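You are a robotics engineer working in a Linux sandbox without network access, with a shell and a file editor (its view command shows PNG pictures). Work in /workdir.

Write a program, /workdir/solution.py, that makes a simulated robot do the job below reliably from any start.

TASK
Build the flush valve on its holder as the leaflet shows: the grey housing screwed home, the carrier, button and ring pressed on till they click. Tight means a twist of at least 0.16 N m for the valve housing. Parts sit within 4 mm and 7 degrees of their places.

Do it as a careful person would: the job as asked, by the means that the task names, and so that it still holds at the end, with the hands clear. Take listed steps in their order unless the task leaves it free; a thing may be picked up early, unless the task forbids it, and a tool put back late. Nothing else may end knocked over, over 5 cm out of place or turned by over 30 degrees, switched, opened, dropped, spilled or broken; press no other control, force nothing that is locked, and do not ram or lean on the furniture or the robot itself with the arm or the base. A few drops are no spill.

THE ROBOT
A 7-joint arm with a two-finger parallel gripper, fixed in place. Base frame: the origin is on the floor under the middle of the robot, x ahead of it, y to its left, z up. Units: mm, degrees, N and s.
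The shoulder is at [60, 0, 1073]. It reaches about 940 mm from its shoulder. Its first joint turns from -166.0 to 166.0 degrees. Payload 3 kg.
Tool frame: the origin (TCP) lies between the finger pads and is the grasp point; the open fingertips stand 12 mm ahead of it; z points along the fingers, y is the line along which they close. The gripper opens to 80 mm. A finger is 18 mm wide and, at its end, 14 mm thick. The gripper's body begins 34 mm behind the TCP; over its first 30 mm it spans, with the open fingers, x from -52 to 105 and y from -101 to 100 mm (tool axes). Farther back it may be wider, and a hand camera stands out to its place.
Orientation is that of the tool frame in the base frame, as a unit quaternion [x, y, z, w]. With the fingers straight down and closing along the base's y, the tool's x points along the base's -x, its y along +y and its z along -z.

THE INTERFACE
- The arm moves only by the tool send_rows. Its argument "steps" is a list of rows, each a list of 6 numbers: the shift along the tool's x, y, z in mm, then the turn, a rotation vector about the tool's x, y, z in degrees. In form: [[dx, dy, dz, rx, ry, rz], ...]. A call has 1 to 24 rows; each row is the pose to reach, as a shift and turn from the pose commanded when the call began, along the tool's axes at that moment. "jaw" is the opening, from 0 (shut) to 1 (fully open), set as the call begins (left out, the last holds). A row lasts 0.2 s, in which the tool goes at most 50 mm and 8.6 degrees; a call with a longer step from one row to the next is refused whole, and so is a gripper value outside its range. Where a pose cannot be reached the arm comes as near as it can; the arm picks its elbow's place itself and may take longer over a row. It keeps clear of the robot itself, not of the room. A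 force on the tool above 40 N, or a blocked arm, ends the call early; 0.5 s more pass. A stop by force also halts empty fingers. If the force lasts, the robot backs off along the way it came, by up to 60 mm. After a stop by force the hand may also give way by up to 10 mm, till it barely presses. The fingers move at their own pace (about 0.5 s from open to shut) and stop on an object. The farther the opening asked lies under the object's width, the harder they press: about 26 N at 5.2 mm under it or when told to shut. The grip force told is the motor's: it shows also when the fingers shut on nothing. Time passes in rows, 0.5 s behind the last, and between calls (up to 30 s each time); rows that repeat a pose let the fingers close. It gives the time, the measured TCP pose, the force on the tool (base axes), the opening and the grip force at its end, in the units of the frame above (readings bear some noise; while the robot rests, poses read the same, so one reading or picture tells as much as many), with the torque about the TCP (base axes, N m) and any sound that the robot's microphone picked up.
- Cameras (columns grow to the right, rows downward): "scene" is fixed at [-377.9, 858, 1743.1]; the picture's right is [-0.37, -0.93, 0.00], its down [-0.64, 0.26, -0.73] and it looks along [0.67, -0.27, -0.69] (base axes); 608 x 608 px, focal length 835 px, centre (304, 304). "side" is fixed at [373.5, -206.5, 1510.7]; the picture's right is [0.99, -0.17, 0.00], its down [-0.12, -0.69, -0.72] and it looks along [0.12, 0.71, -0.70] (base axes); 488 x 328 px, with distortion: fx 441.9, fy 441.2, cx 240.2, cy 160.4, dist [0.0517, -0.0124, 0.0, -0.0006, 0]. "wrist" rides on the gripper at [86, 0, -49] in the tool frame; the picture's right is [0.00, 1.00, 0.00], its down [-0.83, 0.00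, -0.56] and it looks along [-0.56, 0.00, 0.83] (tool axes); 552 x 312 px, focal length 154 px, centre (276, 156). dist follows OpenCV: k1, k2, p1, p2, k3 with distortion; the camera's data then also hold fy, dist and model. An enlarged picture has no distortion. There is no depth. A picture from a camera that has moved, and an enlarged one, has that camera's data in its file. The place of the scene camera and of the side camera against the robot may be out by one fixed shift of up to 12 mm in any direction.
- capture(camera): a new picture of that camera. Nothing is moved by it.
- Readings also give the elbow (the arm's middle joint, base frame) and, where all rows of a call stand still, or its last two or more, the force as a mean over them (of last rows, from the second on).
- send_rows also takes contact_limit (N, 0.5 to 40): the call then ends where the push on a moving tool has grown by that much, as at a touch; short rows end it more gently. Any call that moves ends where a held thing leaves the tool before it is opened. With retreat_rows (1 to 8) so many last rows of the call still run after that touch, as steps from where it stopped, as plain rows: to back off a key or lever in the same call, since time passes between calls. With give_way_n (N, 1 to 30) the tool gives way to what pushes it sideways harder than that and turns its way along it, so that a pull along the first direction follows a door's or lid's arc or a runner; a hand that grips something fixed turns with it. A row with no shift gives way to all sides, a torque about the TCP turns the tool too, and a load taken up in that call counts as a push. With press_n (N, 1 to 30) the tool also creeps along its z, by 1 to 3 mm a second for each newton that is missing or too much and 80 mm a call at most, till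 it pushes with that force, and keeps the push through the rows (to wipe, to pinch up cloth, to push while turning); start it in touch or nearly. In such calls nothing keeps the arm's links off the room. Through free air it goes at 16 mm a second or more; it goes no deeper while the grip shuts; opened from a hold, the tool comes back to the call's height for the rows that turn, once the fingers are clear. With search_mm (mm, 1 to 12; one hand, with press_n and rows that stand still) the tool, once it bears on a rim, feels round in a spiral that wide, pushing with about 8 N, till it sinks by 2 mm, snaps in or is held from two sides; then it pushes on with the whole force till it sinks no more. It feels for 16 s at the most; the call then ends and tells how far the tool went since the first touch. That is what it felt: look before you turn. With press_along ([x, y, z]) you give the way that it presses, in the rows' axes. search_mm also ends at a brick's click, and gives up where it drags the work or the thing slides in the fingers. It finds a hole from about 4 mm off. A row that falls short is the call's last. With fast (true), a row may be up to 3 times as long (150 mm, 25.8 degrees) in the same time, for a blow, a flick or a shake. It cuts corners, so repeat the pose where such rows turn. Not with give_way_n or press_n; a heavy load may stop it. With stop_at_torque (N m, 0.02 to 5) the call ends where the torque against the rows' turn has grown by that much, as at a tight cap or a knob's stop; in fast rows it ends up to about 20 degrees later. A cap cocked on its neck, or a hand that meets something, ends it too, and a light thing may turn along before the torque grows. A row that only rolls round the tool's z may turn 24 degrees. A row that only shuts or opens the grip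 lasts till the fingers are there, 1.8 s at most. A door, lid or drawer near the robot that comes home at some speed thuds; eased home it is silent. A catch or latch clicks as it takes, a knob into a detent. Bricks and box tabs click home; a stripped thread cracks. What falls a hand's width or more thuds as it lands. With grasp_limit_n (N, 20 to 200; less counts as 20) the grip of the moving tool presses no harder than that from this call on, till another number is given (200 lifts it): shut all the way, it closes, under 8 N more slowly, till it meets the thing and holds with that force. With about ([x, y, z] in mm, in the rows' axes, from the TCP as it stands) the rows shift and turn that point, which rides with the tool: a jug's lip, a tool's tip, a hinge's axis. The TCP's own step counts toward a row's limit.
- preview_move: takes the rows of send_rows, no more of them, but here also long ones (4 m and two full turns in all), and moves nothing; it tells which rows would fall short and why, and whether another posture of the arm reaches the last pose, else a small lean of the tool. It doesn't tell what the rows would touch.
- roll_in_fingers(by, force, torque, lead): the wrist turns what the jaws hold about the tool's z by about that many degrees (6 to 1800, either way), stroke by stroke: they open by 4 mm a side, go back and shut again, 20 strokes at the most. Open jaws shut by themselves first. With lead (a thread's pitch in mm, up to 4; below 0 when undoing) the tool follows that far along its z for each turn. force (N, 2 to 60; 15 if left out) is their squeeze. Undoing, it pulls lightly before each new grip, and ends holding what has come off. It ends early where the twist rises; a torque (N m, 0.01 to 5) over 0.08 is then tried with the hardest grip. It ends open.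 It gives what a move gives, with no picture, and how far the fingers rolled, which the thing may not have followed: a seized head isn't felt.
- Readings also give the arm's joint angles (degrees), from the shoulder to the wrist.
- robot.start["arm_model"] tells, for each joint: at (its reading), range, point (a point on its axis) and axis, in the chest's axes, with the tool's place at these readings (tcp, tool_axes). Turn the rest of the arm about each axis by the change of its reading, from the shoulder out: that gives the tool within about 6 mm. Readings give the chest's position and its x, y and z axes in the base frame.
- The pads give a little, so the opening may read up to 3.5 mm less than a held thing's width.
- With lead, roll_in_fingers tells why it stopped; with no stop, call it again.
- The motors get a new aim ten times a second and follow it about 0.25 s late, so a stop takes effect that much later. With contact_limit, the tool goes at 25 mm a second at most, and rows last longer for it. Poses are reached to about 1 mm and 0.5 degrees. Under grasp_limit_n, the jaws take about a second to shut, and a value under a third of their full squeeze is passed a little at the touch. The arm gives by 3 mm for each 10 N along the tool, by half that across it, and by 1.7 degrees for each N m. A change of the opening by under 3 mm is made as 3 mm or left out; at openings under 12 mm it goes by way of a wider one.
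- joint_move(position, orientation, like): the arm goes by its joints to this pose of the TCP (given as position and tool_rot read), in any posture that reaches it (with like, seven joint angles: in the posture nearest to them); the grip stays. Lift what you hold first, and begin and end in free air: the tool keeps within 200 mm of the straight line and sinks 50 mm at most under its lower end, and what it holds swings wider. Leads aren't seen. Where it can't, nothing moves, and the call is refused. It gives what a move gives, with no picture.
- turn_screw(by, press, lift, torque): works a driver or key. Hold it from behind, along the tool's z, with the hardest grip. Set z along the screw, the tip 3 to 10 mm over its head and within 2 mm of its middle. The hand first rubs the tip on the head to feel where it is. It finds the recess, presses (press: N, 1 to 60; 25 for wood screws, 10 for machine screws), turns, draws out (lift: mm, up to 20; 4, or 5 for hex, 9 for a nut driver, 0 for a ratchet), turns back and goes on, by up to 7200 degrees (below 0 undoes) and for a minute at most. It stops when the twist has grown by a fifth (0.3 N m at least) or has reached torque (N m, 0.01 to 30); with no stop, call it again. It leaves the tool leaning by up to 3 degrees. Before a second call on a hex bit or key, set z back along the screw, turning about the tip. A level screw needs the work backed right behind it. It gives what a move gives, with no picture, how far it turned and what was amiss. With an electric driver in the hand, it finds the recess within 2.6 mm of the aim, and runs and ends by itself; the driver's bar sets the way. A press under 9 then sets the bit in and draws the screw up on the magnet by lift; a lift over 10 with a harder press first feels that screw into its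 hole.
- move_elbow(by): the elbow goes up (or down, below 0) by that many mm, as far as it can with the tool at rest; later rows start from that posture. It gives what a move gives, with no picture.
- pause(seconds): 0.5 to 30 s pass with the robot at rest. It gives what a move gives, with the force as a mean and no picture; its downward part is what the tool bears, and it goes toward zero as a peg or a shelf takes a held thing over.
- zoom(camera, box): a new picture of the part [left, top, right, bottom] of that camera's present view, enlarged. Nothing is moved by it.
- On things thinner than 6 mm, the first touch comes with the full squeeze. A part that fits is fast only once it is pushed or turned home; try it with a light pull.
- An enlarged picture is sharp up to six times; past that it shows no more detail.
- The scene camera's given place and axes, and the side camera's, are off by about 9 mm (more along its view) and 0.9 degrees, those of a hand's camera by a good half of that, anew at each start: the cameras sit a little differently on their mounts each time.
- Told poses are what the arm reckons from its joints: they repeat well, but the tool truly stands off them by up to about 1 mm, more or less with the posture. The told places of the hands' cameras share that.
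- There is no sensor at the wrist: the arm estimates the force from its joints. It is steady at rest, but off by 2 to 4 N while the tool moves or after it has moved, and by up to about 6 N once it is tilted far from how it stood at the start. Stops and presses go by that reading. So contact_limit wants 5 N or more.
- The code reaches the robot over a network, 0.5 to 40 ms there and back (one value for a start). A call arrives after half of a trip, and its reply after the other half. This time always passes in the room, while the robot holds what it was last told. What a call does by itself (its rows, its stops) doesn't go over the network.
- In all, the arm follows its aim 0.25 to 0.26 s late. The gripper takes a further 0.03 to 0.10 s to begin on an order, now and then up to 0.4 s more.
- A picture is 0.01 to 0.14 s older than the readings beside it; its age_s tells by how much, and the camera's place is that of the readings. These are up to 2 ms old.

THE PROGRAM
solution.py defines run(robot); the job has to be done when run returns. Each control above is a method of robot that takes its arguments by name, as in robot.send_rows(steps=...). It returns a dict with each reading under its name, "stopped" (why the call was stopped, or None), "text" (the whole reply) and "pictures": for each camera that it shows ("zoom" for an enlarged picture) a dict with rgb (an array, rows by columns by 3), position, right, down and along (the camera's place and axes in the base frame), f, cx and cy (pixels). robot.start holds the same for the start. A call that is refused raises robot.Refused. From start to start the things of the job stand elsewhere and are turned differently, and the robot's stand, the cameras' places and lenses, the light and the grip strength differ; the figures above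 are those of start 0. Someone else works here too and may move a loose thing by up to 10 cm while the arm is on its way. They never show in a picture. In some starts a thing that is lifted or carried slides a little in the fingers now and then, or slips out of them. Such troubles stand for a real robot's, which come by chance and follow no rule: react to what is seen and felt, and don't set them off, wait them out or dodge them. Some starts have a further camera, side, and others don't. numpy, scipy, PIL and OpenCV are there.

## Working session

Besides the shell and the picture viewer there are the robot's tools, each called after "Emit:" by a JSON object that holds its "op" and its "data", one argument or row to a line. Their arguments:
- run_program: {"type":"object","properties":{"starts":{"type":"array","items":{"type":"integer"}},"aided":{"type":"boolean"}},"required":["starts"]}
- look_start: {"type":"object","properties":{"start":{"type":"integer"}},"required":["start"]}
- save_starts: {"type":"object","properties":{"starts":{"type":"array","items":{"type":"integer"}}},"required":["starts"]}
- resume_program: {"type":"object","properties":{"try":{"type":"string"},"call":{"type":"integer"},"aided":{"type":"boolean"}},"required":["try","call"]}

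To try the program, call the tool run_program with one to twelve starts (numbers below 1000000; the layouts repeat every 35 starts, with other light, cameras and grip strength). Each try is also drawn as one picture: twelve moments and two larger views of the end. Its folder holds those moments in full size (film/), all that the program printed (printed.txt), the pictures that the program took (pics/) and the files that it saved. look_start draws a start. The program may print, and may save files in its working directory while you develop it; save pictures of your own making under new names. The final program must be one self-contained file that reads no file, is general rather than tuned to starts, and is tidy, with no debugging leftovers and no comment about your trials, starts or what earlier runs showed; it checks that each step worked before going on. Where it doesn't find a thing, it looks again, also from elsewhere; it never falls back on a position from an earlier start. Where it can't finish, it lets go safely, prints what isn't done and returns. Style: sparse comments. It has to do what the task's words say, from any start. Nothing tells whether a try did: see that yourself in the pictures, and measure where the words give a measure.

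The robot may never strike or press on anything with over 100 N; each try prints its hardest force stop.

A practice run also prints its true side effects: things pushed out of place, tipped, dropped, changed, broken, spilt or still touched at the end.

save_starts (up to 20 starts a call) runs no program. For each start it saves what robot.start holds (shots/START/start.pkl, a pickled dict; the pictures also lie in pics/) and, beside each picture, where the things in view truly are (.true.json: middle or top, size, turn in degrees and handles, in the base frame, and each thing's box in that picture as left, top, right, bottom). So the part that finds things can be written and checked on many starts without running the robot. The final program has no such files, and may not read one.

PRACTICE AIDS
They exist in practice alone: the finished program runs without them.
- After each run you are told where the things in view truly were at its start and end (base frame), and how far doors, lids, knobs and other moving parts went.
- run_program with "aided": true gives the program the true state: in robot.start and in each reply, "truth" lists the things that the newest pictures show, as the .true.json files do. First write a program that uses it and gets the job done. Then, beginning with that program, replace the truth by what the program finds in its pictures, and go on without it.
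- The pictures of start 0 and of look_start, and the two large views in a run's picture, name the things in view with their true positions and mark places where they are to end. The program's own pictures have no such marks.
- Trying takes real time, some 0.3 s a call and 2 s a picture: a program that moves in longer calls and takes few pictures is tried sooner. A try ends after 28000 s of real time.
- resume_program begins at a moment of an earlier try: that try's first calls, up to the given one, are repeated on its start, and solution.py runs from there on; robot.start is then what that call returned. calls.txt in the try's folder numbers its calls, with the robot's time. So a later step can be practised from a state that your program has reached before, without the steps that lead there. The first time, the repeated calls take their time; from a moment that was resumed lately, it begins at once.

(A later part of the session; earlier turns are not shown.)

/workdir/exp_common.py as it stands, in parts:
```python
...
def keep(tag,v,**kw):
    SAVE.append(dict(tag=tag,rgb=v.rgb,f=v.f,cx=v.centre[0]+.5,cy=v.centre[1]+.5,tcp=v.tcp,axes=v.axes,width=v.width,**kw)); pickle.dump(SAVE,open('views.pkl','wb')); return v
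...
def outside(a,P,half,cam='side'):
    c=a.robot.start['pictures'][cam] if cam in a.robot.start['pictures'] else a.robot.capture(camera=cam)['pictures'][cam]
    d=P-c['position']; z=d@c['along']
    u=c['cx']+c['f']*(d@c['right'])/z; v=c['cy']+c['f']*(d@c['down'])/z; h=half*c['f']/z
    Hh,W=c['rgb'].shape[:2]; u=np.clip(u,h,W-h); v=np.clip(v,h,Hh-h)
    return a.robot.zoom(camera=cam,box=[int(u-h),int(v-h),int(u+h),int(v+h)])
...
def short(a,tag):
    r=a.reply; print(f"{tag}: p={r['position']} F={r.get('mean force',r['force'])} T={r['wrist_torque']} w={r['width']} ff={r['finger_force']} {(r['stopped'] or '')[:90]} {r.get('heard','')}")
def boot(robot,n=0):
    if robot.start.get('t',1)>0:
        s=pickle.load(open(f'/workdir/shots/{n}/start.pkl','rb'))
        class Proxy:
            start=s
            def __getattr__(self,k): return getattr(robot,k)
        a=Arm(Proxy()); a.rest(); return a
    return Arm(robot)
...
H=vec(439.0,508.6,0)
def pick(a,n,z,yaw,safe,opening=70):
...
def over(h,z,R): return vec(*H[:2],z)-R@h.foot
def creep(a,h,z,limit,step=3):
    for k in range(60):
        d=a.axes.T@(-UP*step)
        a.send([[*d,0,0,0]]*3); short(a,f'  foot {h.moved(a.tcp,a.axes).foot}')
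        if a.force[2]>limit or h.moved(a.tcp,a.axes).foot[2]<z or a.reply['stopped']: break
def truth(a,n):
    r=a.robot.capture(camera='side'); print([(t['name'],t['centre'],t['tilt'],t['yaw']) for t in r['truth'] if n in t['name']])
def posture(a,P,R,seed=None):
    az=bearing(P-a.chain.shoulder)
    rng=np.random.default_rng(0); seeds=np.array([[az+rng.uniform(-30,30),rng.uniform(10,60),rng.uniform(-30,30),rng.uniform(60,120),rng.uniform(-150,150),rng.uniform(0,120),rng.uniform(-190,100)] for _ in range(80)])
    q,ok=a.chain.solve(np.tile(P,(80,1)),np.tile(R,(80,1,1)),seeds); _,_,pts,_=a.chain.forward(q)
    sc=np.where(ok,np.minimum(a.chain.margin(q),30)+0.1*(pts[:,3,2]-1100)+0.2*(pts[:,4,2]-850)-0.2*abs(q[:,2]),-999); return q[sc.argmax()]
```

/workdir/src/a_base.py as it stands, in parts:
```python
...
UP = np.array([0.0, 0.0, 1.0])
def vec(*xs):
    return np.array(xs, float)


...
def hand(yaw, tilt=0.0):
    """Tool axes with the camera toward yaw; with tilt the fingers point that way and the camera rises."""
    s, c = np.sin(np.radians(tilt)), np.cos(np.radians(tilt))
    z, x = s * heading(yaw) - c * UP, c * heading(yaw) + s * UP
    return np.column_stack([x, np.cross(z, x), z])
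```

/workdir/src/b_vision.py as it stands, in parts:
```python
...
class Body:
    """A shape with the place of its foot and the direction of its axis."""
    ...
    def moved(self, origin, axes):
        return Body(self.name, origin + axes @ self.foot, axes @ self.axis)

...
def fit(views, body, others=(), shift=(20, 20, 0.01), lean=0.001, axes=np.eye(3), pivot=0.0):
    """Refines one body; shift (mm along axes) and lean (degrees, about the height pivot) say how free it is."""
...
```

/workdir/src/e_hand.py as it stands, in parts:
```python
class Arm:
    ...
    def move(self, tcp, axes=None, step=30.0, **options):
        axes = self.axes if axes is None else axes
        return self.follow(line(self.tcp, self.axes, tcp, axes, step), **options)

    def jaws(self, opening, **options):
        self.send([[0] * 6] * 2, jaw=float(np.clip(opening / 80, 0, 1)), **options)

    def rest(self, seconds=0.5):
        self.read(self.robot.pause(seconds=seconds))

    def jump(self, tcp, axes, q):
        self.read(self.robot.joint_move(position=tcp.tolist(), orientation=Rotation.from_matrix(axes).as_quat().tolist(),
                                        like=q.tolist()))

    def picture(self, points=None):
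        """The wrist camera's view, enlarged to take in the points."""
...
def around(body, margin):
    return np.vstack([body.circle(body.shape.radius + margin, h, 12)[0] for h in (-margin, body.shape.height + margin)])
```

```bash
cd /workdir && ls && wc -l src/*.py && cat src/a_base.py src/b_vision.py
```

```text
dev.py
exp1.py
exp2.py
exp3.py
exp4.py
exp5.py
exp6.py
exp7.py
exp_common.py
lib0.py
mk.sh
mont.py
pics
runs
shots
showv.py
solution.py
src
start0
t1.py
t2.py
t_cal0.py
t_geo.py
v
   48 src/a_base.py
  248 src/b_vision.py
   13 src/c_parts.py
   49 src/d_arm.py
   72 src/e_hand.py
  430 total
"""Builds the flush valve on its holder, guided by the wrist camera."""
import cv2
import numpy as np
from scipy.optimize import least_squares
from scipy.spatial.transform import Rotation

UP = np.array([0.0, 0.0, 1.0])


def vec(*xs):
    return np.array(xs, float)


def unit(v):
    return v / np.linalg.norm(v, axis=-1, keepdims=True)


def flat(v):
    return vec(v[0], v[1], 0.0)


def turn(rotvec_deg):
    return Rotation.from_rotvec(rotvec_deg, degrees=True).as_matrix()


def heading(deg):
    return vec(np.cos(np.radians(deg)), np.sin(np.radians(deg)), 0.0)


def bearing(v):
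    return float(np.degrees(np.arctan2(v[1], v[0])))


def angle(a, b):
    return float(np.degrees(np.arccos(np.clip(unit(a) @ unit(b), -1, 1))))


def across(axis):
    a = unit(np.cross(axis, UP if abs(axis[2]) < 0.7 else vec(0, 1, 0)))
    return a, np.cross(axis, a)


def hand(yaw, tilt=0.0):
    """Tool axes with the camera toward yaw; with tilt the fingers point that way and the camera rises."""
    s, c = np.sin(np.radians(tilt)), np.cos(np.radians(tilt))
    z, x = s * heading(yaw) - c * UP, c * heading(yaw) + s * UP
    return np.column_stack([x, np.cross(z, x), z])


# ---------------------------------------------------------------- shapes

class Shape:
    """A turned part: its section in (radius, height), the rims and walls that show as edges."""

    def __init__(self, section, rims, walls=(), faces=()):
        section = np.array(section, float)
        self.radius, self.height = section.max(axis=0)
        self.rims, self.walls, self.faces = rims, walls, faces
        grid = np.zeros((int(self.height * 10) + 20, int(self.radius * 10) + 20), np.uint8)
        cv2.fillPoly(grid, [np.round(section * 10 + (0, 10)).astype(np.int32)], 1)
        self.solid = cv2.erode(grid, np.ones((5, 5), np.uint8)) > 0


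class Body:
    """A shape with the place of its foot and the direction of its axis."""

    def __init__(self, name, foot, axis=UP):
        self.name, self.shape = name, SHAPES[name]
        self.foot, self.axis = np.array(foot, float), unit(np.array(axis, float))

    def at(self, height):
        return self.foot + height * self.axis

    @property
    def middle(self):
        return self.at(self.shape.height / 2)

    @property
    def top(self):
        return self.at(self.shape.height)

    def moved(self, origin, axes):
        return Body(self.name, origin + axes @ self.foot, axes @ self.axis)

    def seen_from(self, origin, axes):
        return Body(self.name, axes.T @ (self.foot - origin), axes.T @ self.axis)

    def circle(self, radius, height, n):
        a, b = across(self.axis)
        phi = np.linspace(0, 2 * np.pi, n, endpoint=False)[:, None]
        out = np.cos(phi) * a + np.sin(phi) * b
        return self.at(height) + radius * out, np.cross(self.axis, out)

    def edges(self, eye):
        """Points on the rims and on the walls' outlines, with the edges' directions."""
        points, ways = [], []
        for radius, height in self.shape.rims:
            p, w = self.circle(radius, height, int(np.clip(4 * radius, 24, 72)))
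            points.append(p)
            ways.append(w)
        d = eye - self.foot
        d -= (d @ self.axis) * self.axis
        for radius, low, high in self.shape.walls:
            c = radius / max(np.linalg.norm(d), 1e-6)
            if c < 0.8:
                heights = np.linspace(low, high, int(np.clip((high - low) / 2, 3, 24)))[:, None]
                for side in (-1, 1):
                    out = c * unit(d) + side * np.sqrt(1 - c * c) * np.cross(self.axis, unit(d))
                    points.append(self.foot + heights * self.axis + radius * out)
                    ways.append(np.tile(self.axis, (len(heights), 1)))
        return np.vstack(points), np.vstack(ways)

    def contains(self, points):
        d = points - self.foot
        height = d @ self.axis
        radius = np.sqrt(np.maximum((d * d).sum(-1) - height ** 2, 0))
        rows, cols = self.shape.solid.shape
        return self.shape.solid[np.clip(height * 10 + 10.5, 0, rows - 1).astype(int),
                                np.clip(radius * 10 + 0.5, 0, cols - 1).astype(int)]

    def hides(self, points, eye):
        rays = unit(eye - points)
        span = np.hypot(self.shape.radius, self.shape.height / 2)
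        ahead = ((self.middle - points) * rays).sum(1)
        near = np.linalg.norm(points + ahead[:, None] * rays - self.middle, axis=1) < span
        hidden = np.zeros(len(points), bool)
        if near.any():
            t = np.maximum(ahead[near, None] + np.arange(-span, span, 0.7), 0.3)
            hidden[near] = self.contains(points[near, None] + t[..., None] * rays[near, None]).any(1)
        return hidden


# ---------------------------------------------------------------- pictures

EYE = vec(86, 0, -49)
EYE_AXES = np.column_stack([vec(0, 1, 0), unit(vec(-0.8268, 0, -0.5625)), unit(vec(-0.5625, 0, 0.8268))])


def lookup(image, uv):
    shape = uv.shape[:-1]
    uv = uv.reshape(-1, 2).astype(np.float32)
    uv = np.vstack([uv, np.zeros((-len(uv) % 512, 2), np.float32)]).reshape(-1, 512, 2)
    out = cv2.remap(image, uv, None, cv2.INTER_LINEAR, borderMode=cv2.BORDER_REPLICATE)
    return out.reshape(-1, *image.shape[2:])[:int(np.prod(shape))].reshape(*shape, *image.shape[2:])


class View:
    """A picture of the wrist camera. mount holds the camera's shift and turn on the hand, shared by all views."""

    def __init__(self, picture, tcp, axes, width, mount):
        self.rgb = picture['rgb']
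        self.f, self.centre = picture['f'], vec(picture['cx'], picture['cy']) - 0.5
        self.tcp, self.axes, self.width, self.mount = tcp, axes, width, mount
        self.size = vec(self.rgb.shape[1], self.rgb.shape[0])
        self.log = cv2.GaussianBlur(np.log(self.rgb.astype(np.float32) + 12), (0, 0), 0.8)

    @property
    def eye(self):
        return self.tcp + self.axes @ (EYE + self.mount[:3])

    def project(self, points, mount=None):
        mount = self.mount if mount is None else mount
        d = ((points - self.tcp) @ self.axes - EYE - mount[:3]) @ (EYE_AXES @ turn(mount[3:]))
        return self.centre + self.f * d[..., :2] / np.maximum(d[..., 2:], 1.0)

    def on_plane(self, uv, height):
        d = np.concatenate([(uv - self.centre) / self.f, np.ones_like(uv[..., :1])], -1)
        d = d @ (self.axes @ EYE_AXES @ turn(self.mount[3:])).T
        return self.eye + d * (height - self.eye[2]) / np.minimum(d[..., 2:], -1e-3)

    def behind_hand(self, points):
        eye = EYE + self.mount[:3]
        rays = (points - self.tcp) @ self.axes - eye
        rays = np.where(np.abs(rays) < 1e-6, 1e-6, rays)
        gap = self.width / 2
        boxes = [((-25, -105, -100), (25, 105, -33))]
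        for s in (-1, 1):
            boxes += [((-10.5, s * (gap - 0.5), -10), (10.5, s * (gap + 16), 13.5)),
                      ((-12, s * (gap + 3), -36), (12, s * (gap + 28), -7))]
        hidden = np.zeros(rays.shape[:-1], bool)
        for corners in boxes:
            a, b = (vec(*corners[0]) - eye) / rays, (vec(*corners[1]) - eye) / rays
            enter, leave = np.minimum(a, b).max(-1), np.maximum(a, b).min(-1)
            hidden |= (enter < leave) & (leave > 0) & (enter < 1.0)
        return hidden

    def shows(self, points, bodies=()):
        uv = self.project(points)
        shown = ((uv > 3) & (uv < self.size - 4)).all(-1) & ~self.behind_hand(points)
        for body in bodies:
            shown &= ~body.hides(points, self.eye)
        return shown

    def outline(self, body, others=()):
        """The body's visible edge points, their pixels, normals in the picture and pixels per mm."""
        points, ways = body.edges(self.eye)
        shown = self.shows(points, [body, *others])
        points, ways = points[shown], ways[shown]
        uv = self.project(points)
        along = unit(self.project(points + 0.1 * ways) - uv + 1e-9)
        depth = (points - self.eye) @ self.axes @ EYE_AXES[:, 2]
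        return points, uv, along[:, ::-1] * (1, -1), self.f / np.maximum(depth, 1.0)

    def edge_offsets(self, uv, normals, reach):
        """Distance along each normal to the likeliest edge within reach (pixels), and its strength."""
        steps = np.arange(-np.ceil(reach) - 1, np.ceil(reach) + 1.1, 0.5)
        along = normals[:, ::-1] * (1, -1)
        line = uv[:, None] + steps[None, :, None] * normals[:, None]
        colour = sum(lookup(self.log, line + k * along[:, None]) for k in (-1.5, 0, 1.5)) / 3
        slope = np.linalg.norm(colour[:, 2:] - colour[:, :-2], axis=-1)
        before, here, after, steps = slope[:, :-2], slope[:, 1:-1], slope[:, 2:], steps[2:-2]
        merit = np.where((here >= before) & (here > after), np.sqrt(here), 0) * np.exp(-(steps / reach) ** 2)
        k = (np.arange(len(uv)), merit.argmax(1))
        shift = 0.25 * (after[k] - before[k]) / np.maximum(2 * here[k] - before[k] - after[k], 1e-6)
        return steps[k[1]] + np.clip(shift, -0.25, 0.25), np.where(merit[k] > 0, here[k], 0)

    def edge_merit(self, uv, normals):
        if not hasattr(self, 'tensor'):
            gx, gy = (cv2.Sobel(self.log, -1, i, 1 - i) / 8 for i in (1, 0))
            tensor = np.dstack([(gx * gx).sum(2), (gx * gy).sum(2), (gy * gy).sum(2)])
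            self.tensor = cv2.GaussianBlur(tensor, (0, 0), 1.2)
        j = lookup(self.tensor, uv)
        nx, ny = normals[..., 0], normals[..., 1]
        square = j[..., 0] * nx * nx + 2 * j[..., 1] * nx * ny + j[..., 2] * ny * ny
        total = j[..., 0] + j[..., 2]
        return (2 * square - total) / (total + 6e-4)


def search(view, body, reach, others=(), plane=None, step=0.7):
    """Slides the body in a plane to where its outline meets most edges; gives the body and that merit."""
    points, uv, normals, scale = view.outline(body, others)
    if len(points) < 12:
        return body, 0.0
    a, b = (vec(1, 0, 0), vec(0, 1, 0)) if plane is None else plane
    pick = np.linspace(0, len(points) - 1, min(len(points), 160)).astype(int)
    grid = np.arange(-reach, reach + 0.01, step)
    shifts = (grid[:, None, None] * a + grid[None, :, None] * b).reshape(-1, 3)
    merit = view.edge_merit(view.project(points[pick] + shifts[:, None]), normals[pick]).mean(1)
    return Body(body.name, body.foot + shifts[merit.argmax()], body.axis), float(merit.max())


def adjust(sights, place, spread, mount_spread=None, reaches=(2.0, 1.3, 0.8, 0.6)):
    """Least squares on edges. place(x) gives the bodies; sights are (view, index of body, bodies that hide it).

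    Gives x and the share of outline points that lie on an edge."""
    spread = np.array(list(spread) + list(() if mount_spread is None else mount_spread), float)
    n = len(spread) - (0 if mount_spread is None else 6)
    mount = sights[0][0].mount
    x = np.zeros(len(spread))
    x[n:] = mount[:len(spread) - n]
    share = 0.0
    for reach in reaches:
        bodies, data = place(x[:n]), []
        for view, index, others in sights:
            points, uv, normals, scale = view.outline(bodies[index], others)
            if len(points):
                offset, strength = view.edge_offsets(uv, normals, max(1.5, reach * np.median(scale)))
                weight = strength / (strength + 0.04)
                data.append((view, index, points, uv + offset[:, None] * normals, normals, scale, weight))
        if not data:
            return x[:n], 0.0

        def misses(y):
            now, out = place(y[:n]), []
            for view, index, points, found, normals, scale, _ in data:
                old, new = bodies[index], now[index]
                d = points - old.foot
                w = np.cross(old.axis, new.axis)
                uv = view.project(new.foot + d + np.cross(w, d), y[n:] if len(y) > n else None)
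                out.append(((uv - found) * normals).sum(1) / scale)
            return np.concatenate(out)

        weight = np.concatenate([d[6] for d in data])
        grain = np.maximum(0.25, 0.7 / np.concatenate([d[5] for d in data]))
        for _ in range(4):
            miss = misses(x)
            slopes = np.column_stack([(misses(x + 0.01 * e) - miss) / 0.01 for e in np.eye(len(x))])
            w = weight / (1 + (miss / np.maximum(grain, reach / 3)) ** 2) / (2 * grain) ** 2
            x = x - np.linalg.solve(slopes.T @ (w[:, None] * slopes) + np.diag(spread ** -2),
                                    slopes.T @ (w * miss) + x / spread ** 2)
        mount[:len(x) - n] = x[n:]
        share = float(np.mean((np.abs(misses(x)) < 2 * grain) & (weight > 0.33)))
    return x[:n], share


def fit(views, body, others=(), shift=(20, 20, 0.01), lean=0.001, axes=np.eye(3), pivot=0.0):
    """Refines one body; shift (mm along axes) and lean (degrees, about the height pivot) say how free it is."""
    a, b = across(body.axis)

    def place(x):
        axis = turn(x[3] * a + x[4] * b) @ body.axis
        return [Body(body.name, body.at(pivot) + axes @ x[:3] - pivot * axis, axis)]

    x, share = adjust([(view, 0, others) for view in views], place, [*shift, lean, lean])
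    return place(x)[0], share
```

```bash
cd /workdir && cat src/c_parts.py src/d_arm.py src/e_hand.py; cat mk.sh exp_common.py dev.py
```

```text
SHAPES = {
    'base': Shape([(0, 0), (36, 0), (36, 8), (26, 8), (26, 22.5), (24.5, 24), (16, 24), (16, 13), (4.2, 13), (4.2, 64), (1.8, 70), (0, 70)],
                  rims=[(36, 8), (16, 24), (24.5, 24), (1.8, 70)], walls=[(4.2, 20, 63)]),
    'seal': Shape([(4.6, 0), (22, 0), (22, 8), (5.8, 8), (4.6, 6.8)], rims=[(22, 0), (22, 8)]),
    'blue': Shape([(13.6, 0), (22.5, 0), (22.5, 40), (15.6, 40), (13.6, 38)], rims=[(22.5, 0), (22.5, 40)], walls=[(22.5, 2, 38)]),
    'green': Shape([(13.6, 0), (20.5, 0), (20.5, 26), (15.6, 26), (13.6, 24)], rims=[(20.5, 0), (20.5, 26)], walls=[(20.5, 2, 24)]),
    'pipe': Shape([(0, 0), (20.5, 0), (20.5, 4), (13, 4), (13, 148), (12, 150), (11, 150), (11, 30), (0, 30)], rims=[(20.5, 4), (11, 150)], walls=[(13, 10, 145)]),
    'carrier': Shape([(13, 0), (17, 0), (17, 18), (26, 18), (26, 23), (5, 23), (5, 33), (4, 34), (0, 34), (0, 18), (13, 18)], rims=[(26, 18), (26, 23)]),
    'button': Shape([(0, 0), (11.5, 0), (11.5, 15), (10, 17), (0, 17)], rims=[(4, 17), (10, 17)]),
    'ring': Shape([(12, 0), (24, 0), (24, 13), (12, 13)], rims=[(17, 13), (19.5, 13)]),
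    'housing': Shape([(26, 0), (29, 0), (29, 100), (14, 100), (14, 95), (26, 95)], rims=[(29, 0), (29, 100)], walls=[(29, 2, 98)]),
}

# ---------------------------------------------------------------- the arm

class Chain:
    """The arm's kinematics, for many postures at once."""

    def __init__(self, start):
        model = start['arm_model']
        chest, axes = vec(*start['chest position']), np.array(start['chest axes'], float).T
        self.at, (self.low, self.high) = vec(*model['at']), np.array(model['range'], float).T
        self.points = chest + np.array(model['point']) @ axes.T
        self.axes = unit(np.array(model['axis']) @ axes.T)
        self.tcp = chest + axes @ vec(*model['tcp'])
        self.tool = Rotation.from_quat(start['tool_rot']).as_matrix()
        self.cross = [np.cross(np.eye(3), a) for a in self.axes]
        self.shoulder = self.points[0]

    def forward(self, q):
        """Tool place and axes, and each joint's point and axis."""
        d = np.radians(q - self.at)[..., None, None]
        rot, shift = np.tile(np.eye(3), (len(q), 1, 1)), np.zeros((len(q), 3))
        points, axes = [], []
        for i, k in enumerate(self.cross):
            points.append(rot @ self.points[i] + shift)
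            axes.append(rot @ self.axes[i])
            rot = rot @ (np.eye(3) + np.sin(d[:, i]) * k + (1 - np.cos(d[:, i])) * (k @ k))
            shift = points[-1] - rot @ self.points[i]
        return rot @ self.tcp + shift, rot @ self.tool, np.stack(points, 1), np.stack(axes, 1)

    def margin(self, q):
        return np.minimum(q - self.low, self.high - q).min(-1)

    def solve(self, tcp, tool, q, rounds=40, ease=30.0):
        """Postures near q that reach the poses, kept off the joints' ends; and which of them do reach."""
        q = np.array(np.broadcast_to(q, (len(tcp), 7)), float)
        for k in range(rounds + 1):
            p, rot, points, axes = self.forward(q)
            miss = np.hstack([(tcp - p) / 300, Rotation.from_matrix(tool @ rot.transpose(0, 2, 1)).as_rotvec()])
            size = np.linalg.norm(miss, axis=1, keepdims=True)
            if k == rounds:
                return q, size[:, 0] < 0.004
            jac = np.concatenate([np.cross(axes, p[:, None] - points) / 300, axes], 2)
            inverse = jac @ np.linalg.inv(jac.transpose(0, 2, 1) @ jac + (0.05 * size[..., None] ** 2 + 1e-4) * np.eye(6))
            away = np.radians(np.maximum(self.low + ease - q, 0) - np.maximum(q - self.high + ease, 0))
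            away *= 0.5 * (k < rounds - 3)
            step = away + (inverse @ (miss - (away[:, None] @ jac)[:, 0])[..., None])[..., 0]
            step *= np.minimum(1, 0.4 / np.maximum(np.abs(step).max(1, keepdims=True), 1e-9))
            q = np.clip(q + np.degrees(step), self.low + 1, self.high - 1)


class Arm:
    """Moves, readings and pictures."""

    def __init__(self, robot):
        self.robot, self.chain = robot, Chain(robot.start)
        self.mount = np.zeros(6)
        self.sounds = []
        self.read(robot.start)

    def read(self, reply):
        self.reply = reply
        self.tcp, self.axes = vec(*reply['position']), Rotation.from_quat(reply['tool_rot']).as_matrix()
        self.q, self.width = vec(*reply['joint angles']), reply['width']
        self.force = vec(*reply.get('mean force', reply['force']))
        self.sounds += [line for line in reply['text'].splitlines() if 'sound' in line or 'heard' in line]
        return reply

    def send(self, rows, **options):
        return self.read(self.robot.send_rows(steps=[[float(x) for x in row] for row in rows], **options))

    def follow(self, poses, **options):
        """Goes through the poses, a row each; gives why it stopped, or None."""
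        for i in range(0, len(poses), 24):
            rows = [[*self.axes.T @ (p - self.tcp), *Rotation.from_matrix(self.axes.T @ r).as_rotvec(degrees=True)]
                    for p, r in poses[i:i + 24]]
            if self.send(rows, **options)['stopped']:
                return self.reply['stopped']
        return None

    def move(self, tcp, axes=None, step=30.0, **options):
        axes = self.axes if axes is None else axes
        return self.follow(line(self.tcp, self.axes, tcp, axes, step), **options)

    def jaws(self, opening, **options):
        self.send([[0] * 6] * 2, jaw=float(np.clip(opening / 80, 0, 1)), **options)

    def rest(self, seconds=0.5):
        self.read(self.robot.pause(seconds=seconds))

    def jump(self, tcp, axes, q):
        self.read(self.robot.joint_move(position=tcp.tolist(), orientation=Rotation.from_matrix(axes).as_quat().tolist(),
                                        like=q.tolist()))

    def picture(self, points=None):
        """The wrist camera's view, enlarged to take in the points."""
        if points is None:
            picture = self.robot.capture(camera='wrist')['pictures']['wrist']
        else:
            whole = self.robot.start['pictures']['wrist']
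            size = vec(whole['rgb'].shape[1], whole['rgb'].shape[0])
            d = ((points - self.tcp) @ self.axes - EYE - self.mount[:3]) @ EYE_AXES @ turn(self.mount[3:])
            uv = np.clip(vec(whole['cx'], whole['cy']) + whole['f'] * d[:, :2] / np.maximum(d[:, 2:], 1), 0, size)
            half = size * np.clip((np.ptp(uv, axis=0) / size).max() + 0.02, 1 / 6, 0.999) / 2
            middle = np.clip((uv.min(0) + uv.max(0)) / 2, half, size - half)
            box = [int(round(x)) for x in (*(middle - half), *(middle + half))]
            picture = self.robot.zoom(camera='wrist', box=box)['pictures']['zoom']
        told = np.column_stack([picture['right'], picture['down'], picture['along']]) @ EYE_AXES.T
        axes = Rotation.from_matrix([told, self.axes]).mean().as_matrix()
        tcp = (self.tcp + picture['position'] - axes @ EYE) / 2
        return View(picture, tcp, axes, self.width, self.mount)


def line(p0, r0, p1, r1, step):
    w = Rotation.from_matrix(r0.T @ r1).as_rotvec(degrees=True)
    n = int(max(1, np.ceil(np.linalg.norm(p1 - p0) / step), np.ceil(np.linalg.norm(w) / 7)))
    return [(p0 + (p1 - p0) * k / n, r0 @ turn(w * k / n)) for k in range(1, n + 1)]


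def around(body, margin):
    return np.vstack([body.circle(body.shape.radius + margin, h, 12)[0] for h in (-margin, body.shape.height + margin)])

#!/bin/bash
cat src/[a-e]_*.py exp_common.py $1 > solution.py
import pickle
SAVE=[]
def keep(tag,v,**kw):
    SAVE.append(dict(tag=tag,rgb=v.rgb,f=v.f,cx=v.centre[0]+.5,cy=v.centre[1]+.5,tcp=v.tcp,axes=v.axes,width=v.width,**kw)); pickle.dump(SAVE,open('views.pkl','wb')); return v
def say(a,tag):
    r=a.reply; extra={k:v for k,v in r.items() if k not in ('text','t','position','tool_rot','force','wrist_torque','width','finger_force','joint angles','elbow','chest position','chest axes','pictures','truth','stopped',"joints allow a turn about the tool's z of",'arm_model')}
    print(f"{tag}: t={r['t']} p={r['position']} F={r['force']} T={r['wrist_torque']} w={r['width']} ff={r['finger_force']} stop={r['stopped']} {extra}")
def outside(a,P,half,cam='side'):
    c=a.robot.start['pictures'][cam] if cam in a.robot.start['pictures'] else a.robot.capture(camera=cam)['pictures'][cam]
    d=P-c['position']; z=d@c['along']
    u=c['cx']+c['f']*(d@c['right'])/z; v=c['cy']+c['f']*(d@c['down'])/z; h=half*c['f']/z
    Hh,W=c['rgb'].shape[:2]; u=np.clip(u,h,W-h); v=np.clip(v,h,Hh-h)
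    return a.robot.zoom(camera=cam,box=[int(u-h),int(v-h),int(u+h),int(v+h)])
np.set_printoptions(precision=2,suppress=True,linewidth=200)
def short(a,tag):
    r=a.reply; print(f"{tag}: p={r['position']} F={r.get('mean force',r['force'])} T={r['wrist_torque']} w={r['width']} ff={r['finger_force']} {(r['stopped'] or '')[:90]} {r.get('heard','')}")
def boot(robot,n=0):
    if robot.start.get('t',1)>0:
        s=pickle.load(open(f'/workdir/shots/{n}/start.pkl','rb'))
        class Proxy:
            start=s
            def __getattr__(self,k): return getattr(robot,k)
        a=Arm(Proxy()); a.rest(); return a
    return Arm(robot)
T={'seal':(462,628),'carrier':(386,673),'green':(589,532),'button':(402,366),'ring':(657,205),'pipe':(202,628),'blue':(241,707)}
H=vec(439.0,508.6,0)
def pick(a,n,z,yaw,safe,opening=70):
    P=vec(*T[n],z); R=hand(yaw)
    a.move(vec(*a.tcp[:2],max(safe,a.tcp[2]))); a.move(vec(*P[:2],safe),R,jaw=opening/80)
    b=Body(n,[*T[n],740])
    a.move(P+UP*45,R); keep(n+'_pre',a.picture(around(b,3)))
    a.move(P,R,step=15); a.move(P,R); short(a,'at '+n)
    a.jaws(0); short(a,'shut'); keep(n+'_shut',a.picture(around(b,3)))
    h=b.seen_from(a.tcp,a.axes)
    a.move(vec(*P[:2],safe),R); short(a,'lifted')
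    v=keep(n+'_held',a.picture(around(h.moved(a.tcp,a.axes),3)))
    b,m=search(v,h.moved(v.tcp,v.axes),3); b,s=fit([v],b,shift=(3,3,.3),lean=1 if n=='pipe' else .01,pivot=z-740)
    h=b.seen_from(v.tcp,v.axes); print('held',h.foot,h.axis,m,s)
    return h
def over(h,z,R): return vec(*H[:2],z)-R@h.foot
def creep(a,h,z,limit,step=3):
    for k in range(60):
        d=a.axes.T@(-UP*step)
        a.send([[*d,0,0,0]]*3); short(a,f'  foot {h.moved(a.tcp,a.axes).foot}')
        if a.force[2]>limit or h.moved(a.tcp,a.axes).foot[2]<z or a.reply['stopped']: break
def truth(a,n):
    r=a.robot.capture(camera='side'); print([(t['name'],t['centre'],t['tilt'],t['yaw']) for t in r['truth'] if n in t['name']])
def posture(a,P,R,seed=None):
    az=bearing(P-a.chain.shoulder)
    rng=np.random.default_rng(0); seeds=np.array([[az+rng.uniform(-30,30),rng.uniform(10,60),rng.uniform(-30,30),rng.uniform(60,120),rng.uniform(-150,150),rng.uniform(0,120),rng.uniform(-190,100)] for _ in range(80)])
    q,ok=a.chain.solve(np.tile(P,(80,1)),np.tile(R,(80,1,1)),seeds); _,_,pts,_=a.chain.forward(q)
    sc=np.where(ok,np.minimum(a.chain.margin(q),30)+0.1*(pts[:,3,2]-1100)+0.2*(pts[:,4,2]-850)-0.2*abs(q[:,2]),-999); return q[sc.argmax()]
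import pickle, glob, json, sys
for _f in sorted(glob.glob('/workdir/src/[a-e]_*.py')): exec(compile(open(_f).read(),_f,'exec'))
from mont import mont
np.set_printoptions(precision=2,suppress=True,linewidth=160)
def draw(view, bodies, others=(), k=2):
    im=cv2.resize(view.rgb,None,fx=k,fy=k,interpolation=cv2.INTER_CUBIC)
    for b in bodies:
        _,uv,_,_=view.outline(b,[o for o in list(others)+list(bodies) if o is not b])
        for u in uv: cv2.circle(im,(int((u[0]+.5)*k),int((u[1]+.5)*k)),1,(255,0,255),-1)
    return im
def hough(views,body,rs,zs):
    out=np.zeros((len(zs),len(rs))); _,w=body.circle(1,0,120); d=np.cross(w,body.axis)
    for v in views:
        gx=cv2.Sobel(v.log,-1,1,0)/8; gy=cv2.Sobel(v.log,-1,0,1)/8
        for i,z in enumerate(zs):
            uv=v.project(body.at(z)+rs[:,None,None]*d[None]); t=unit(np.roll(uv,-1,1)-np.roll(uv,1,1)+1e-9)
            out[i]+=np.sqrt(np.linalg.norm(lookup(gx,uv)*t[...,1:2]-lookup(gy,uv)*t[...,0:1],axis=-1)).mean(1)
    return out/len(views)
def peaks(h,rs,zs,n=10):
    from scipy.ndimage import maximum_filter
    m=(h==maximum_filter(h,size=(9,7))); idx=sorted(np.argwhere(m),key=lambda k:-h[tuple(k)])[:n]
    return [(round(float(rs[j]),1),round(float(zs[i]),1),round(float(h[i,j]),2)) for i,j in idx]
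```

```bash
cd /workdir && cat exp7.py; echo ------; cat exp6.py; echo -----; cat exp5.py; tail -30 runs/012_start0/printed.txt; cat shots/0/pics/*wrist*.true.json | head -150
```

```text
def run(robot):
    a=boot(robot); a.mount[:]=[-6,-.66,6.7,-.42,.04,.32]
    z=848.8
    def arc(ya,yb,za,zb,step=6,**kw):
        n=int(np.ceil(abs(yb-ya)/step))
        return a.follow([(vec(*H[:2],za+(zb-za)*k/n),hand(ya+(yb-ya)*k/n,90)) for k in range(1,n+1)],**kw)
    short(a,'start'); a.jaws(75); short(a,'open'); truth(a,'housing'); arc(-29,23,z,z); arc(23,20,z,z); a.jaws(0); short(a,'shut')
    for k in range(26):
        a.send([[0,0,0,-2,0,0]]*3); short(a,f'yaw {bearing(a.axes[:,2]):.1f}')
        if k%4==3: truth(a,'housing')
    a.jaws(75); short(a,'open')
    outside(a,H+UP*790,60)
------
def run(robot):
    a=boot(robot); a.mount[:]=[-6,-.66,6.7,-.42,.04,.32]
    z=850.0; y0,y1=23,-37
    def arc(ya,yb,za,zb,step=6,**kw):
        n=int(np.ceil(abs(yb-ya)/step))
        return a.follow([(vec(*H[:2],za+(zb-za)*k/n),hand(ya+(yb-ya)*k/n,90)) for k in range(1,n+1)],**kw)
    arc(-7,y1,z,z-.3); short(a,'first'); print(a.q)
    for k in range(16):
        a.jaws(75); arc(y1,y0,z,z); a.rest(); short(a,'back'); 
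        if k<3: print(a.q)
        v=keep(f'k{k}',a.picture(around(Body('housing',[*H[:2],772]),3)))
        b,s=fit([v],Body('housing',[*H[:2],774-k*.5]),[Body('pipe',[*H[:2],790])],shift=(1,1,3)); print('   fit',b.foot,s)
        if k%3==0: truth(a,'housing')
        a.jaws(0); short(a,'shut')
        st=arc(y0,y1,z,z-.5,stop_at_torque=0.6); short(a,f'stroke {k} yaw {bearing(a.axes[:,2]):.0f}')
        if st: break
    truth(a,'')
-----
def run(robot):
    a=boot(robot); a.mount[:]=[-6,-.66,6.7,-.42,.04,.32]
    h=Body('housing',[-76,0,0],[1,0,0]); R=hand(-7,90)
    v=keep('h_upz',a.picture(around(h.moved(a.tcp,a.axes),3)))
    a.move(over(h,960,R),R); a.move(over(h,950,R),R); short(a,'over'); outside(a,H+UP*950,100); keep('h_over',a.picture())
    a.move(over(h,860,R),R,step=4,contact_limit=8); short(a,'mid'); keep('h_mid',a.picture())
    creep(a,h,760,14,5)
    outside(a,H+UP*830,100); outside(a,H+UP*830,100,'scene'); keep('h_down',a.picture()); truth(a,'')
yaw 13.2: p=[439.1, 508.9, 848.8] F=[1.79, 2.32, 2.44] T=[0.05, 0.48, 0.49] w=58.0 ff=25.9  
[('valve housing', [438.0, 509.0, 820.0], 0, 68.0)]
yaw 11.5: p=[438.6, 508.9, 848.8] F=[-0.74, 0.56, 2.08] T=[0.11, 0.53, 0.74] w=58.0 ff=26.2  
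yaw 11.2: p=[438.7, 508.9, 849.0] F=[-0.05, -0.2, 2.26] T=[0.15, 0.41, 1.46] w=58.0 ff=26.1  
yaw 7.0: p=[440.8, 509.2, 848.7] F=[4.03, 4.75, 2.78] T=[-0.24, 0.7, 1.15] w=58.0 ff=25.7  
yaw 4.6: p=[439.5, 509.0, 848.9] F=[1.37, 1.32, 2.31] T=[0.12, 0.51, 0.16] w=57.8 ff=26.1  
[('valve housing', [438.0, 509.0, 820.0], 0, 68.0)]
yaw 3.0: p=[438.5, 508.9, 848.9] F=[-0.15, 1.02, 3.36] T=[0.26, 0.48, 0.13] w=57.6 ff=25.4  
yaw 1.5: p=[438.3, 508.9, 848.9] F=[0.43, 1.36, 2.9] T=[0.24, 0.6, 0.37] w=57.8 ff=25.9  
yaw -0.7: p=[439.0, 508.7, 848.9] F=[-0.51, 0.93, 3.13] T=[-0.06, 0.46, 0.55] w=57.9 ff=26.0  
yaw -2.3: p=[439.9, 508.5, 848.9] F=[2.18, 0.49, 2.72] T=[0.08, 0.52, 0.7] w=58.0 ff=25.7  
[('valve housing', [438.0, 509.0, 820.0], 0, 68.0)]
yaw -4.5: p=[441.2, 508.5, 849.0] F=[4.8, 3.0, 1.89] T=[0.06, 0.4, 0.71] w=58.3 ff=25.8  
yaw -7.1: p=[440.4, 508.7, 848.8] F=[4.23, 2.01, 1.91] T=[-0.03, 0.51, 0.48] w=57.9 ff=25.8  
yaw -8.8: p=[439.5, 508.6, 848.9] F=[2.61, 2.3, 3.09] T=[0.06, 0.44, 0.62] w=58.0 ff=26.7  
yaw -10.7: p=[438.6, 509.1, 848.9] F=[0.12, 1.64, 3.62] T=[0.08, 0.43, 0.67] w=58.0 ff=26.1  
[('valve housing', [438.0, 509.0, 820.0], 0, 68.0)]
yaw -11.2: p=[438.6, 509.1, 848.9] F=[-0.81, 0.78, 4.59] T=[0.1, 0.36, 1.23] w=58.0 ff=26.3  
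yaw -15.3: p=[440.2, 508.6, 849.0] F=[2.79, 4.9, 2.03] T=[-0.01, 0.36, 0.04] w=57.9 ff=25.4  
yaw -17.2: p=[439.2, 508.8, 849.0] F=[0.06, 3.64, 2.67] T=[0.14, 0.27, 0.14] w=57.8 ff=25.7  
yaw -19.2: p=[439.0, 509.0, 849.0] F=[-1.76, 2.5, 3.45] T=[0.1, 0.49, 0.26] w=57.6 ff=25.4  
[('valve housing', [438.0, 509.0, 820.0], 0, 68.0)]
yaw -20.6: p=[438.6, 509.2, 848.8] F=[-2.88, 1.22, 3.04] T=[0.16, 0.15, 0.3] w=57.6 ff=25.7  
yaw -22.5: p=[438.6, 509.3, 848.8] F=[-3.87, 1.55, 2.75] T=[-0.02, 0.23, 0.72] w=57.6 ff=25.4  
yaw -24.7: p=[439.1, 508.8, 848.9] F=[-1.0, 1.69, 2.59] T=[0.13, 0.32, 0.61] w=57.6 ff=25.5  
yaw -26.5: p=[439.6, 508.6, 848.9] F=[0.71, -0.25, 2.44] T=[0.04, 0.23, 0.79] w=57.8 ff=25.8  
[('valve housing', [438.0, 509.0, 820.0], 0, 68.0)]
yaw -28.7: p=[439.8, 508.3, 849.0] F=[-0.54, -0.3, 3.65] T=[0.14, 0.28, 0.89] w=57.9 ff=26.6  
yaw -30.9: p=[439.1, 508.8, 848.9] F=[-0.57, 1.8, 3.79] T=[0.07, 0.29, 0.55] w=58.0 ff=26.1  
open: p=[439.3, 509.1, 849.0] F=[0.73, 4.22, 3.4] T=[0.22, 0.33, -0.16] w=75.0 ff=0.0  
{"time_s": 0.0, "things": [{"name": "valve seal", "centre": [462.0, 628.0, 744.0], "size": [44.0, 44.0, 8.0], "yaw": 140.0, "tilt": 0, "foot_top_z": [740.0, 748.0], "box": [356, 178, 372, 190]}, {"name": "overflow pipe", "centre": [202.0, 628.0, 815.0], "size": [41.0, 41.0, 150.0], "yaw": 20.0, "tilt": 0, "foot_top_z": [740.0, 890.0], "box": [391, 89, 481, 134]}, {"name": "large float", "centre": [241.0, 707.0, 760.0], "size": [45.0, 45.0, 40.0], "yaw": -53.0, "tilt": 0, "foot_top_z": [740.0, 780.0], "box": [416, 115, 447, 132]}, {"name": "small float", "centre": [589.0, 532.0, 753.0], "size": [41.0, 41.0, 26.0], "yaw": 47.0, "tilt": 0, "foot_top_z": [740.0, 766.0], "box": [320, 205, 334, 218]}, {"name": "valve housing", "centre": [729.0, 275.0, 769.0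], "size": [58.0, 58.0, 100.0], "yaw": 79.0, "tilt": 90, "foot_top_z": [740.0, 798.0], "box": [249, 223, 266, 250]}, {"name": "button carrier", "centre": [386.0, 673.0, 757.0], "size": [52.0, 52.0, 34.0], "yaw": -96.0, "tilt": 0, "foot_top_z": [740.0, 774.0], "box": [381, 160, 403, 176]}, {"name": "half flush button", "centre": [402.0, 366.0, 749.0], "size": [23.0, 23.0, 17.0], "yaw": -144.0, "tilt": 0, "foot_top_z": [740.0, 757.0], "box": [278, 166, 286, 175]}, {"name": "full flush ring", "centre": [657.0, 205.0, 746.0], "size": [48.0, 48.0, 13.0], "yaw": 154.0, "tilt": 0, "foot_top_z": [740.0, 753.0], "box": [232, 216, 245, 226]}]}
```

View /workdir/start0/pics/000_scene.png

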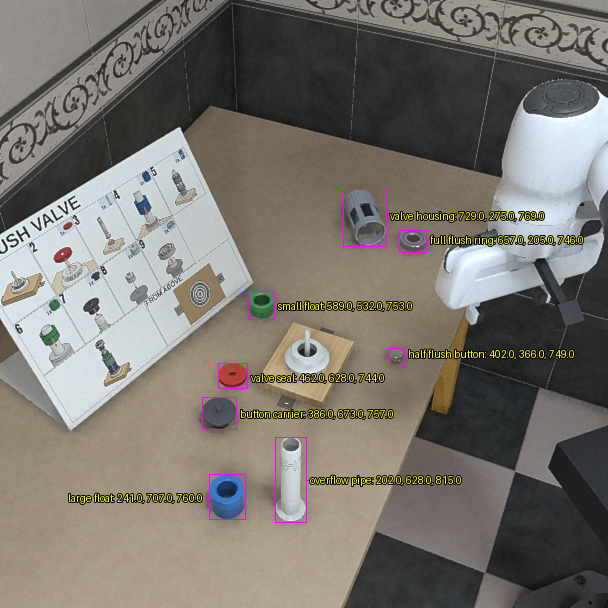

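```bash
cd /workdir && cat > exp8.py <<'EOF'
def run(robot):
    a=boot(robot); a.mount[:]=[-6,-.66,6.7,-.42,.04,.32]
    R=a.axes.copy()
    a.move(a.tcp-R[:,2]*70,R); a.move(a.tcp+UP*200,R)
    P=vec(*H[:2],1050); R=hand(-130); a.jump(P,R,posture(a,P,R)); short(a,'top'); print(a.q)
    # where is the pipe top
    vs=[]
    pipe=Body('pipe',[*H[:2],790])
    for yaw,z in ((-130,985),(-60,975)):
        a.move(vec(*H[:2],z),hand(yaw)); a.rest(); vs.append(keep('pipe_top',a.picture(around(pipe,3)[12:])))
    b,s=fit(vs,pipe,[Body('housing',[*H[:2],770])],shift=(3,3,3),pivot=150); print('pipe top',b.top,s)
    h=pick(a,'green',763,-130,1010)
    R=hand(-130)
    a.move(over(h,960,R),R); a.move(over(h,946,R),R); short(a,'over'); keep('g_over',a.picture(around(h.moved(a.tcp,a.axes),8)))
    a.move(over(h,887,R),R,step=4,contact_limit=6); short(a,'down'); a.jaws(60); short(a,'open'); 
    a.move(vec(*a.tcp[:2],1000),R); truth(a,'float'); keep('g_on',a.picture(around(Body('green',[*H[:2],870]),8)))
    h=pick(a,'carrier',762,-130,1010)
    a.move(over(h,960,R),R); a.move(over(h,946,R),R); short(a,'over'); keep('c_over',a.picture(around(h.moved(a.tcp,a.axes),8))); outside(a,H+UP*950,60)
    for k in range(14):
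        creep(a,h,2000,25,2.5)
        if a.force[2]>24: break
    truth(a,'carrier'); keep('c_down',a.picture(around(h.moved(a.tcp,a.axes),8))); outside(a,H+UP*930,60)
EOF
./mk.sh exp8.py
```

```text
(no output)
```

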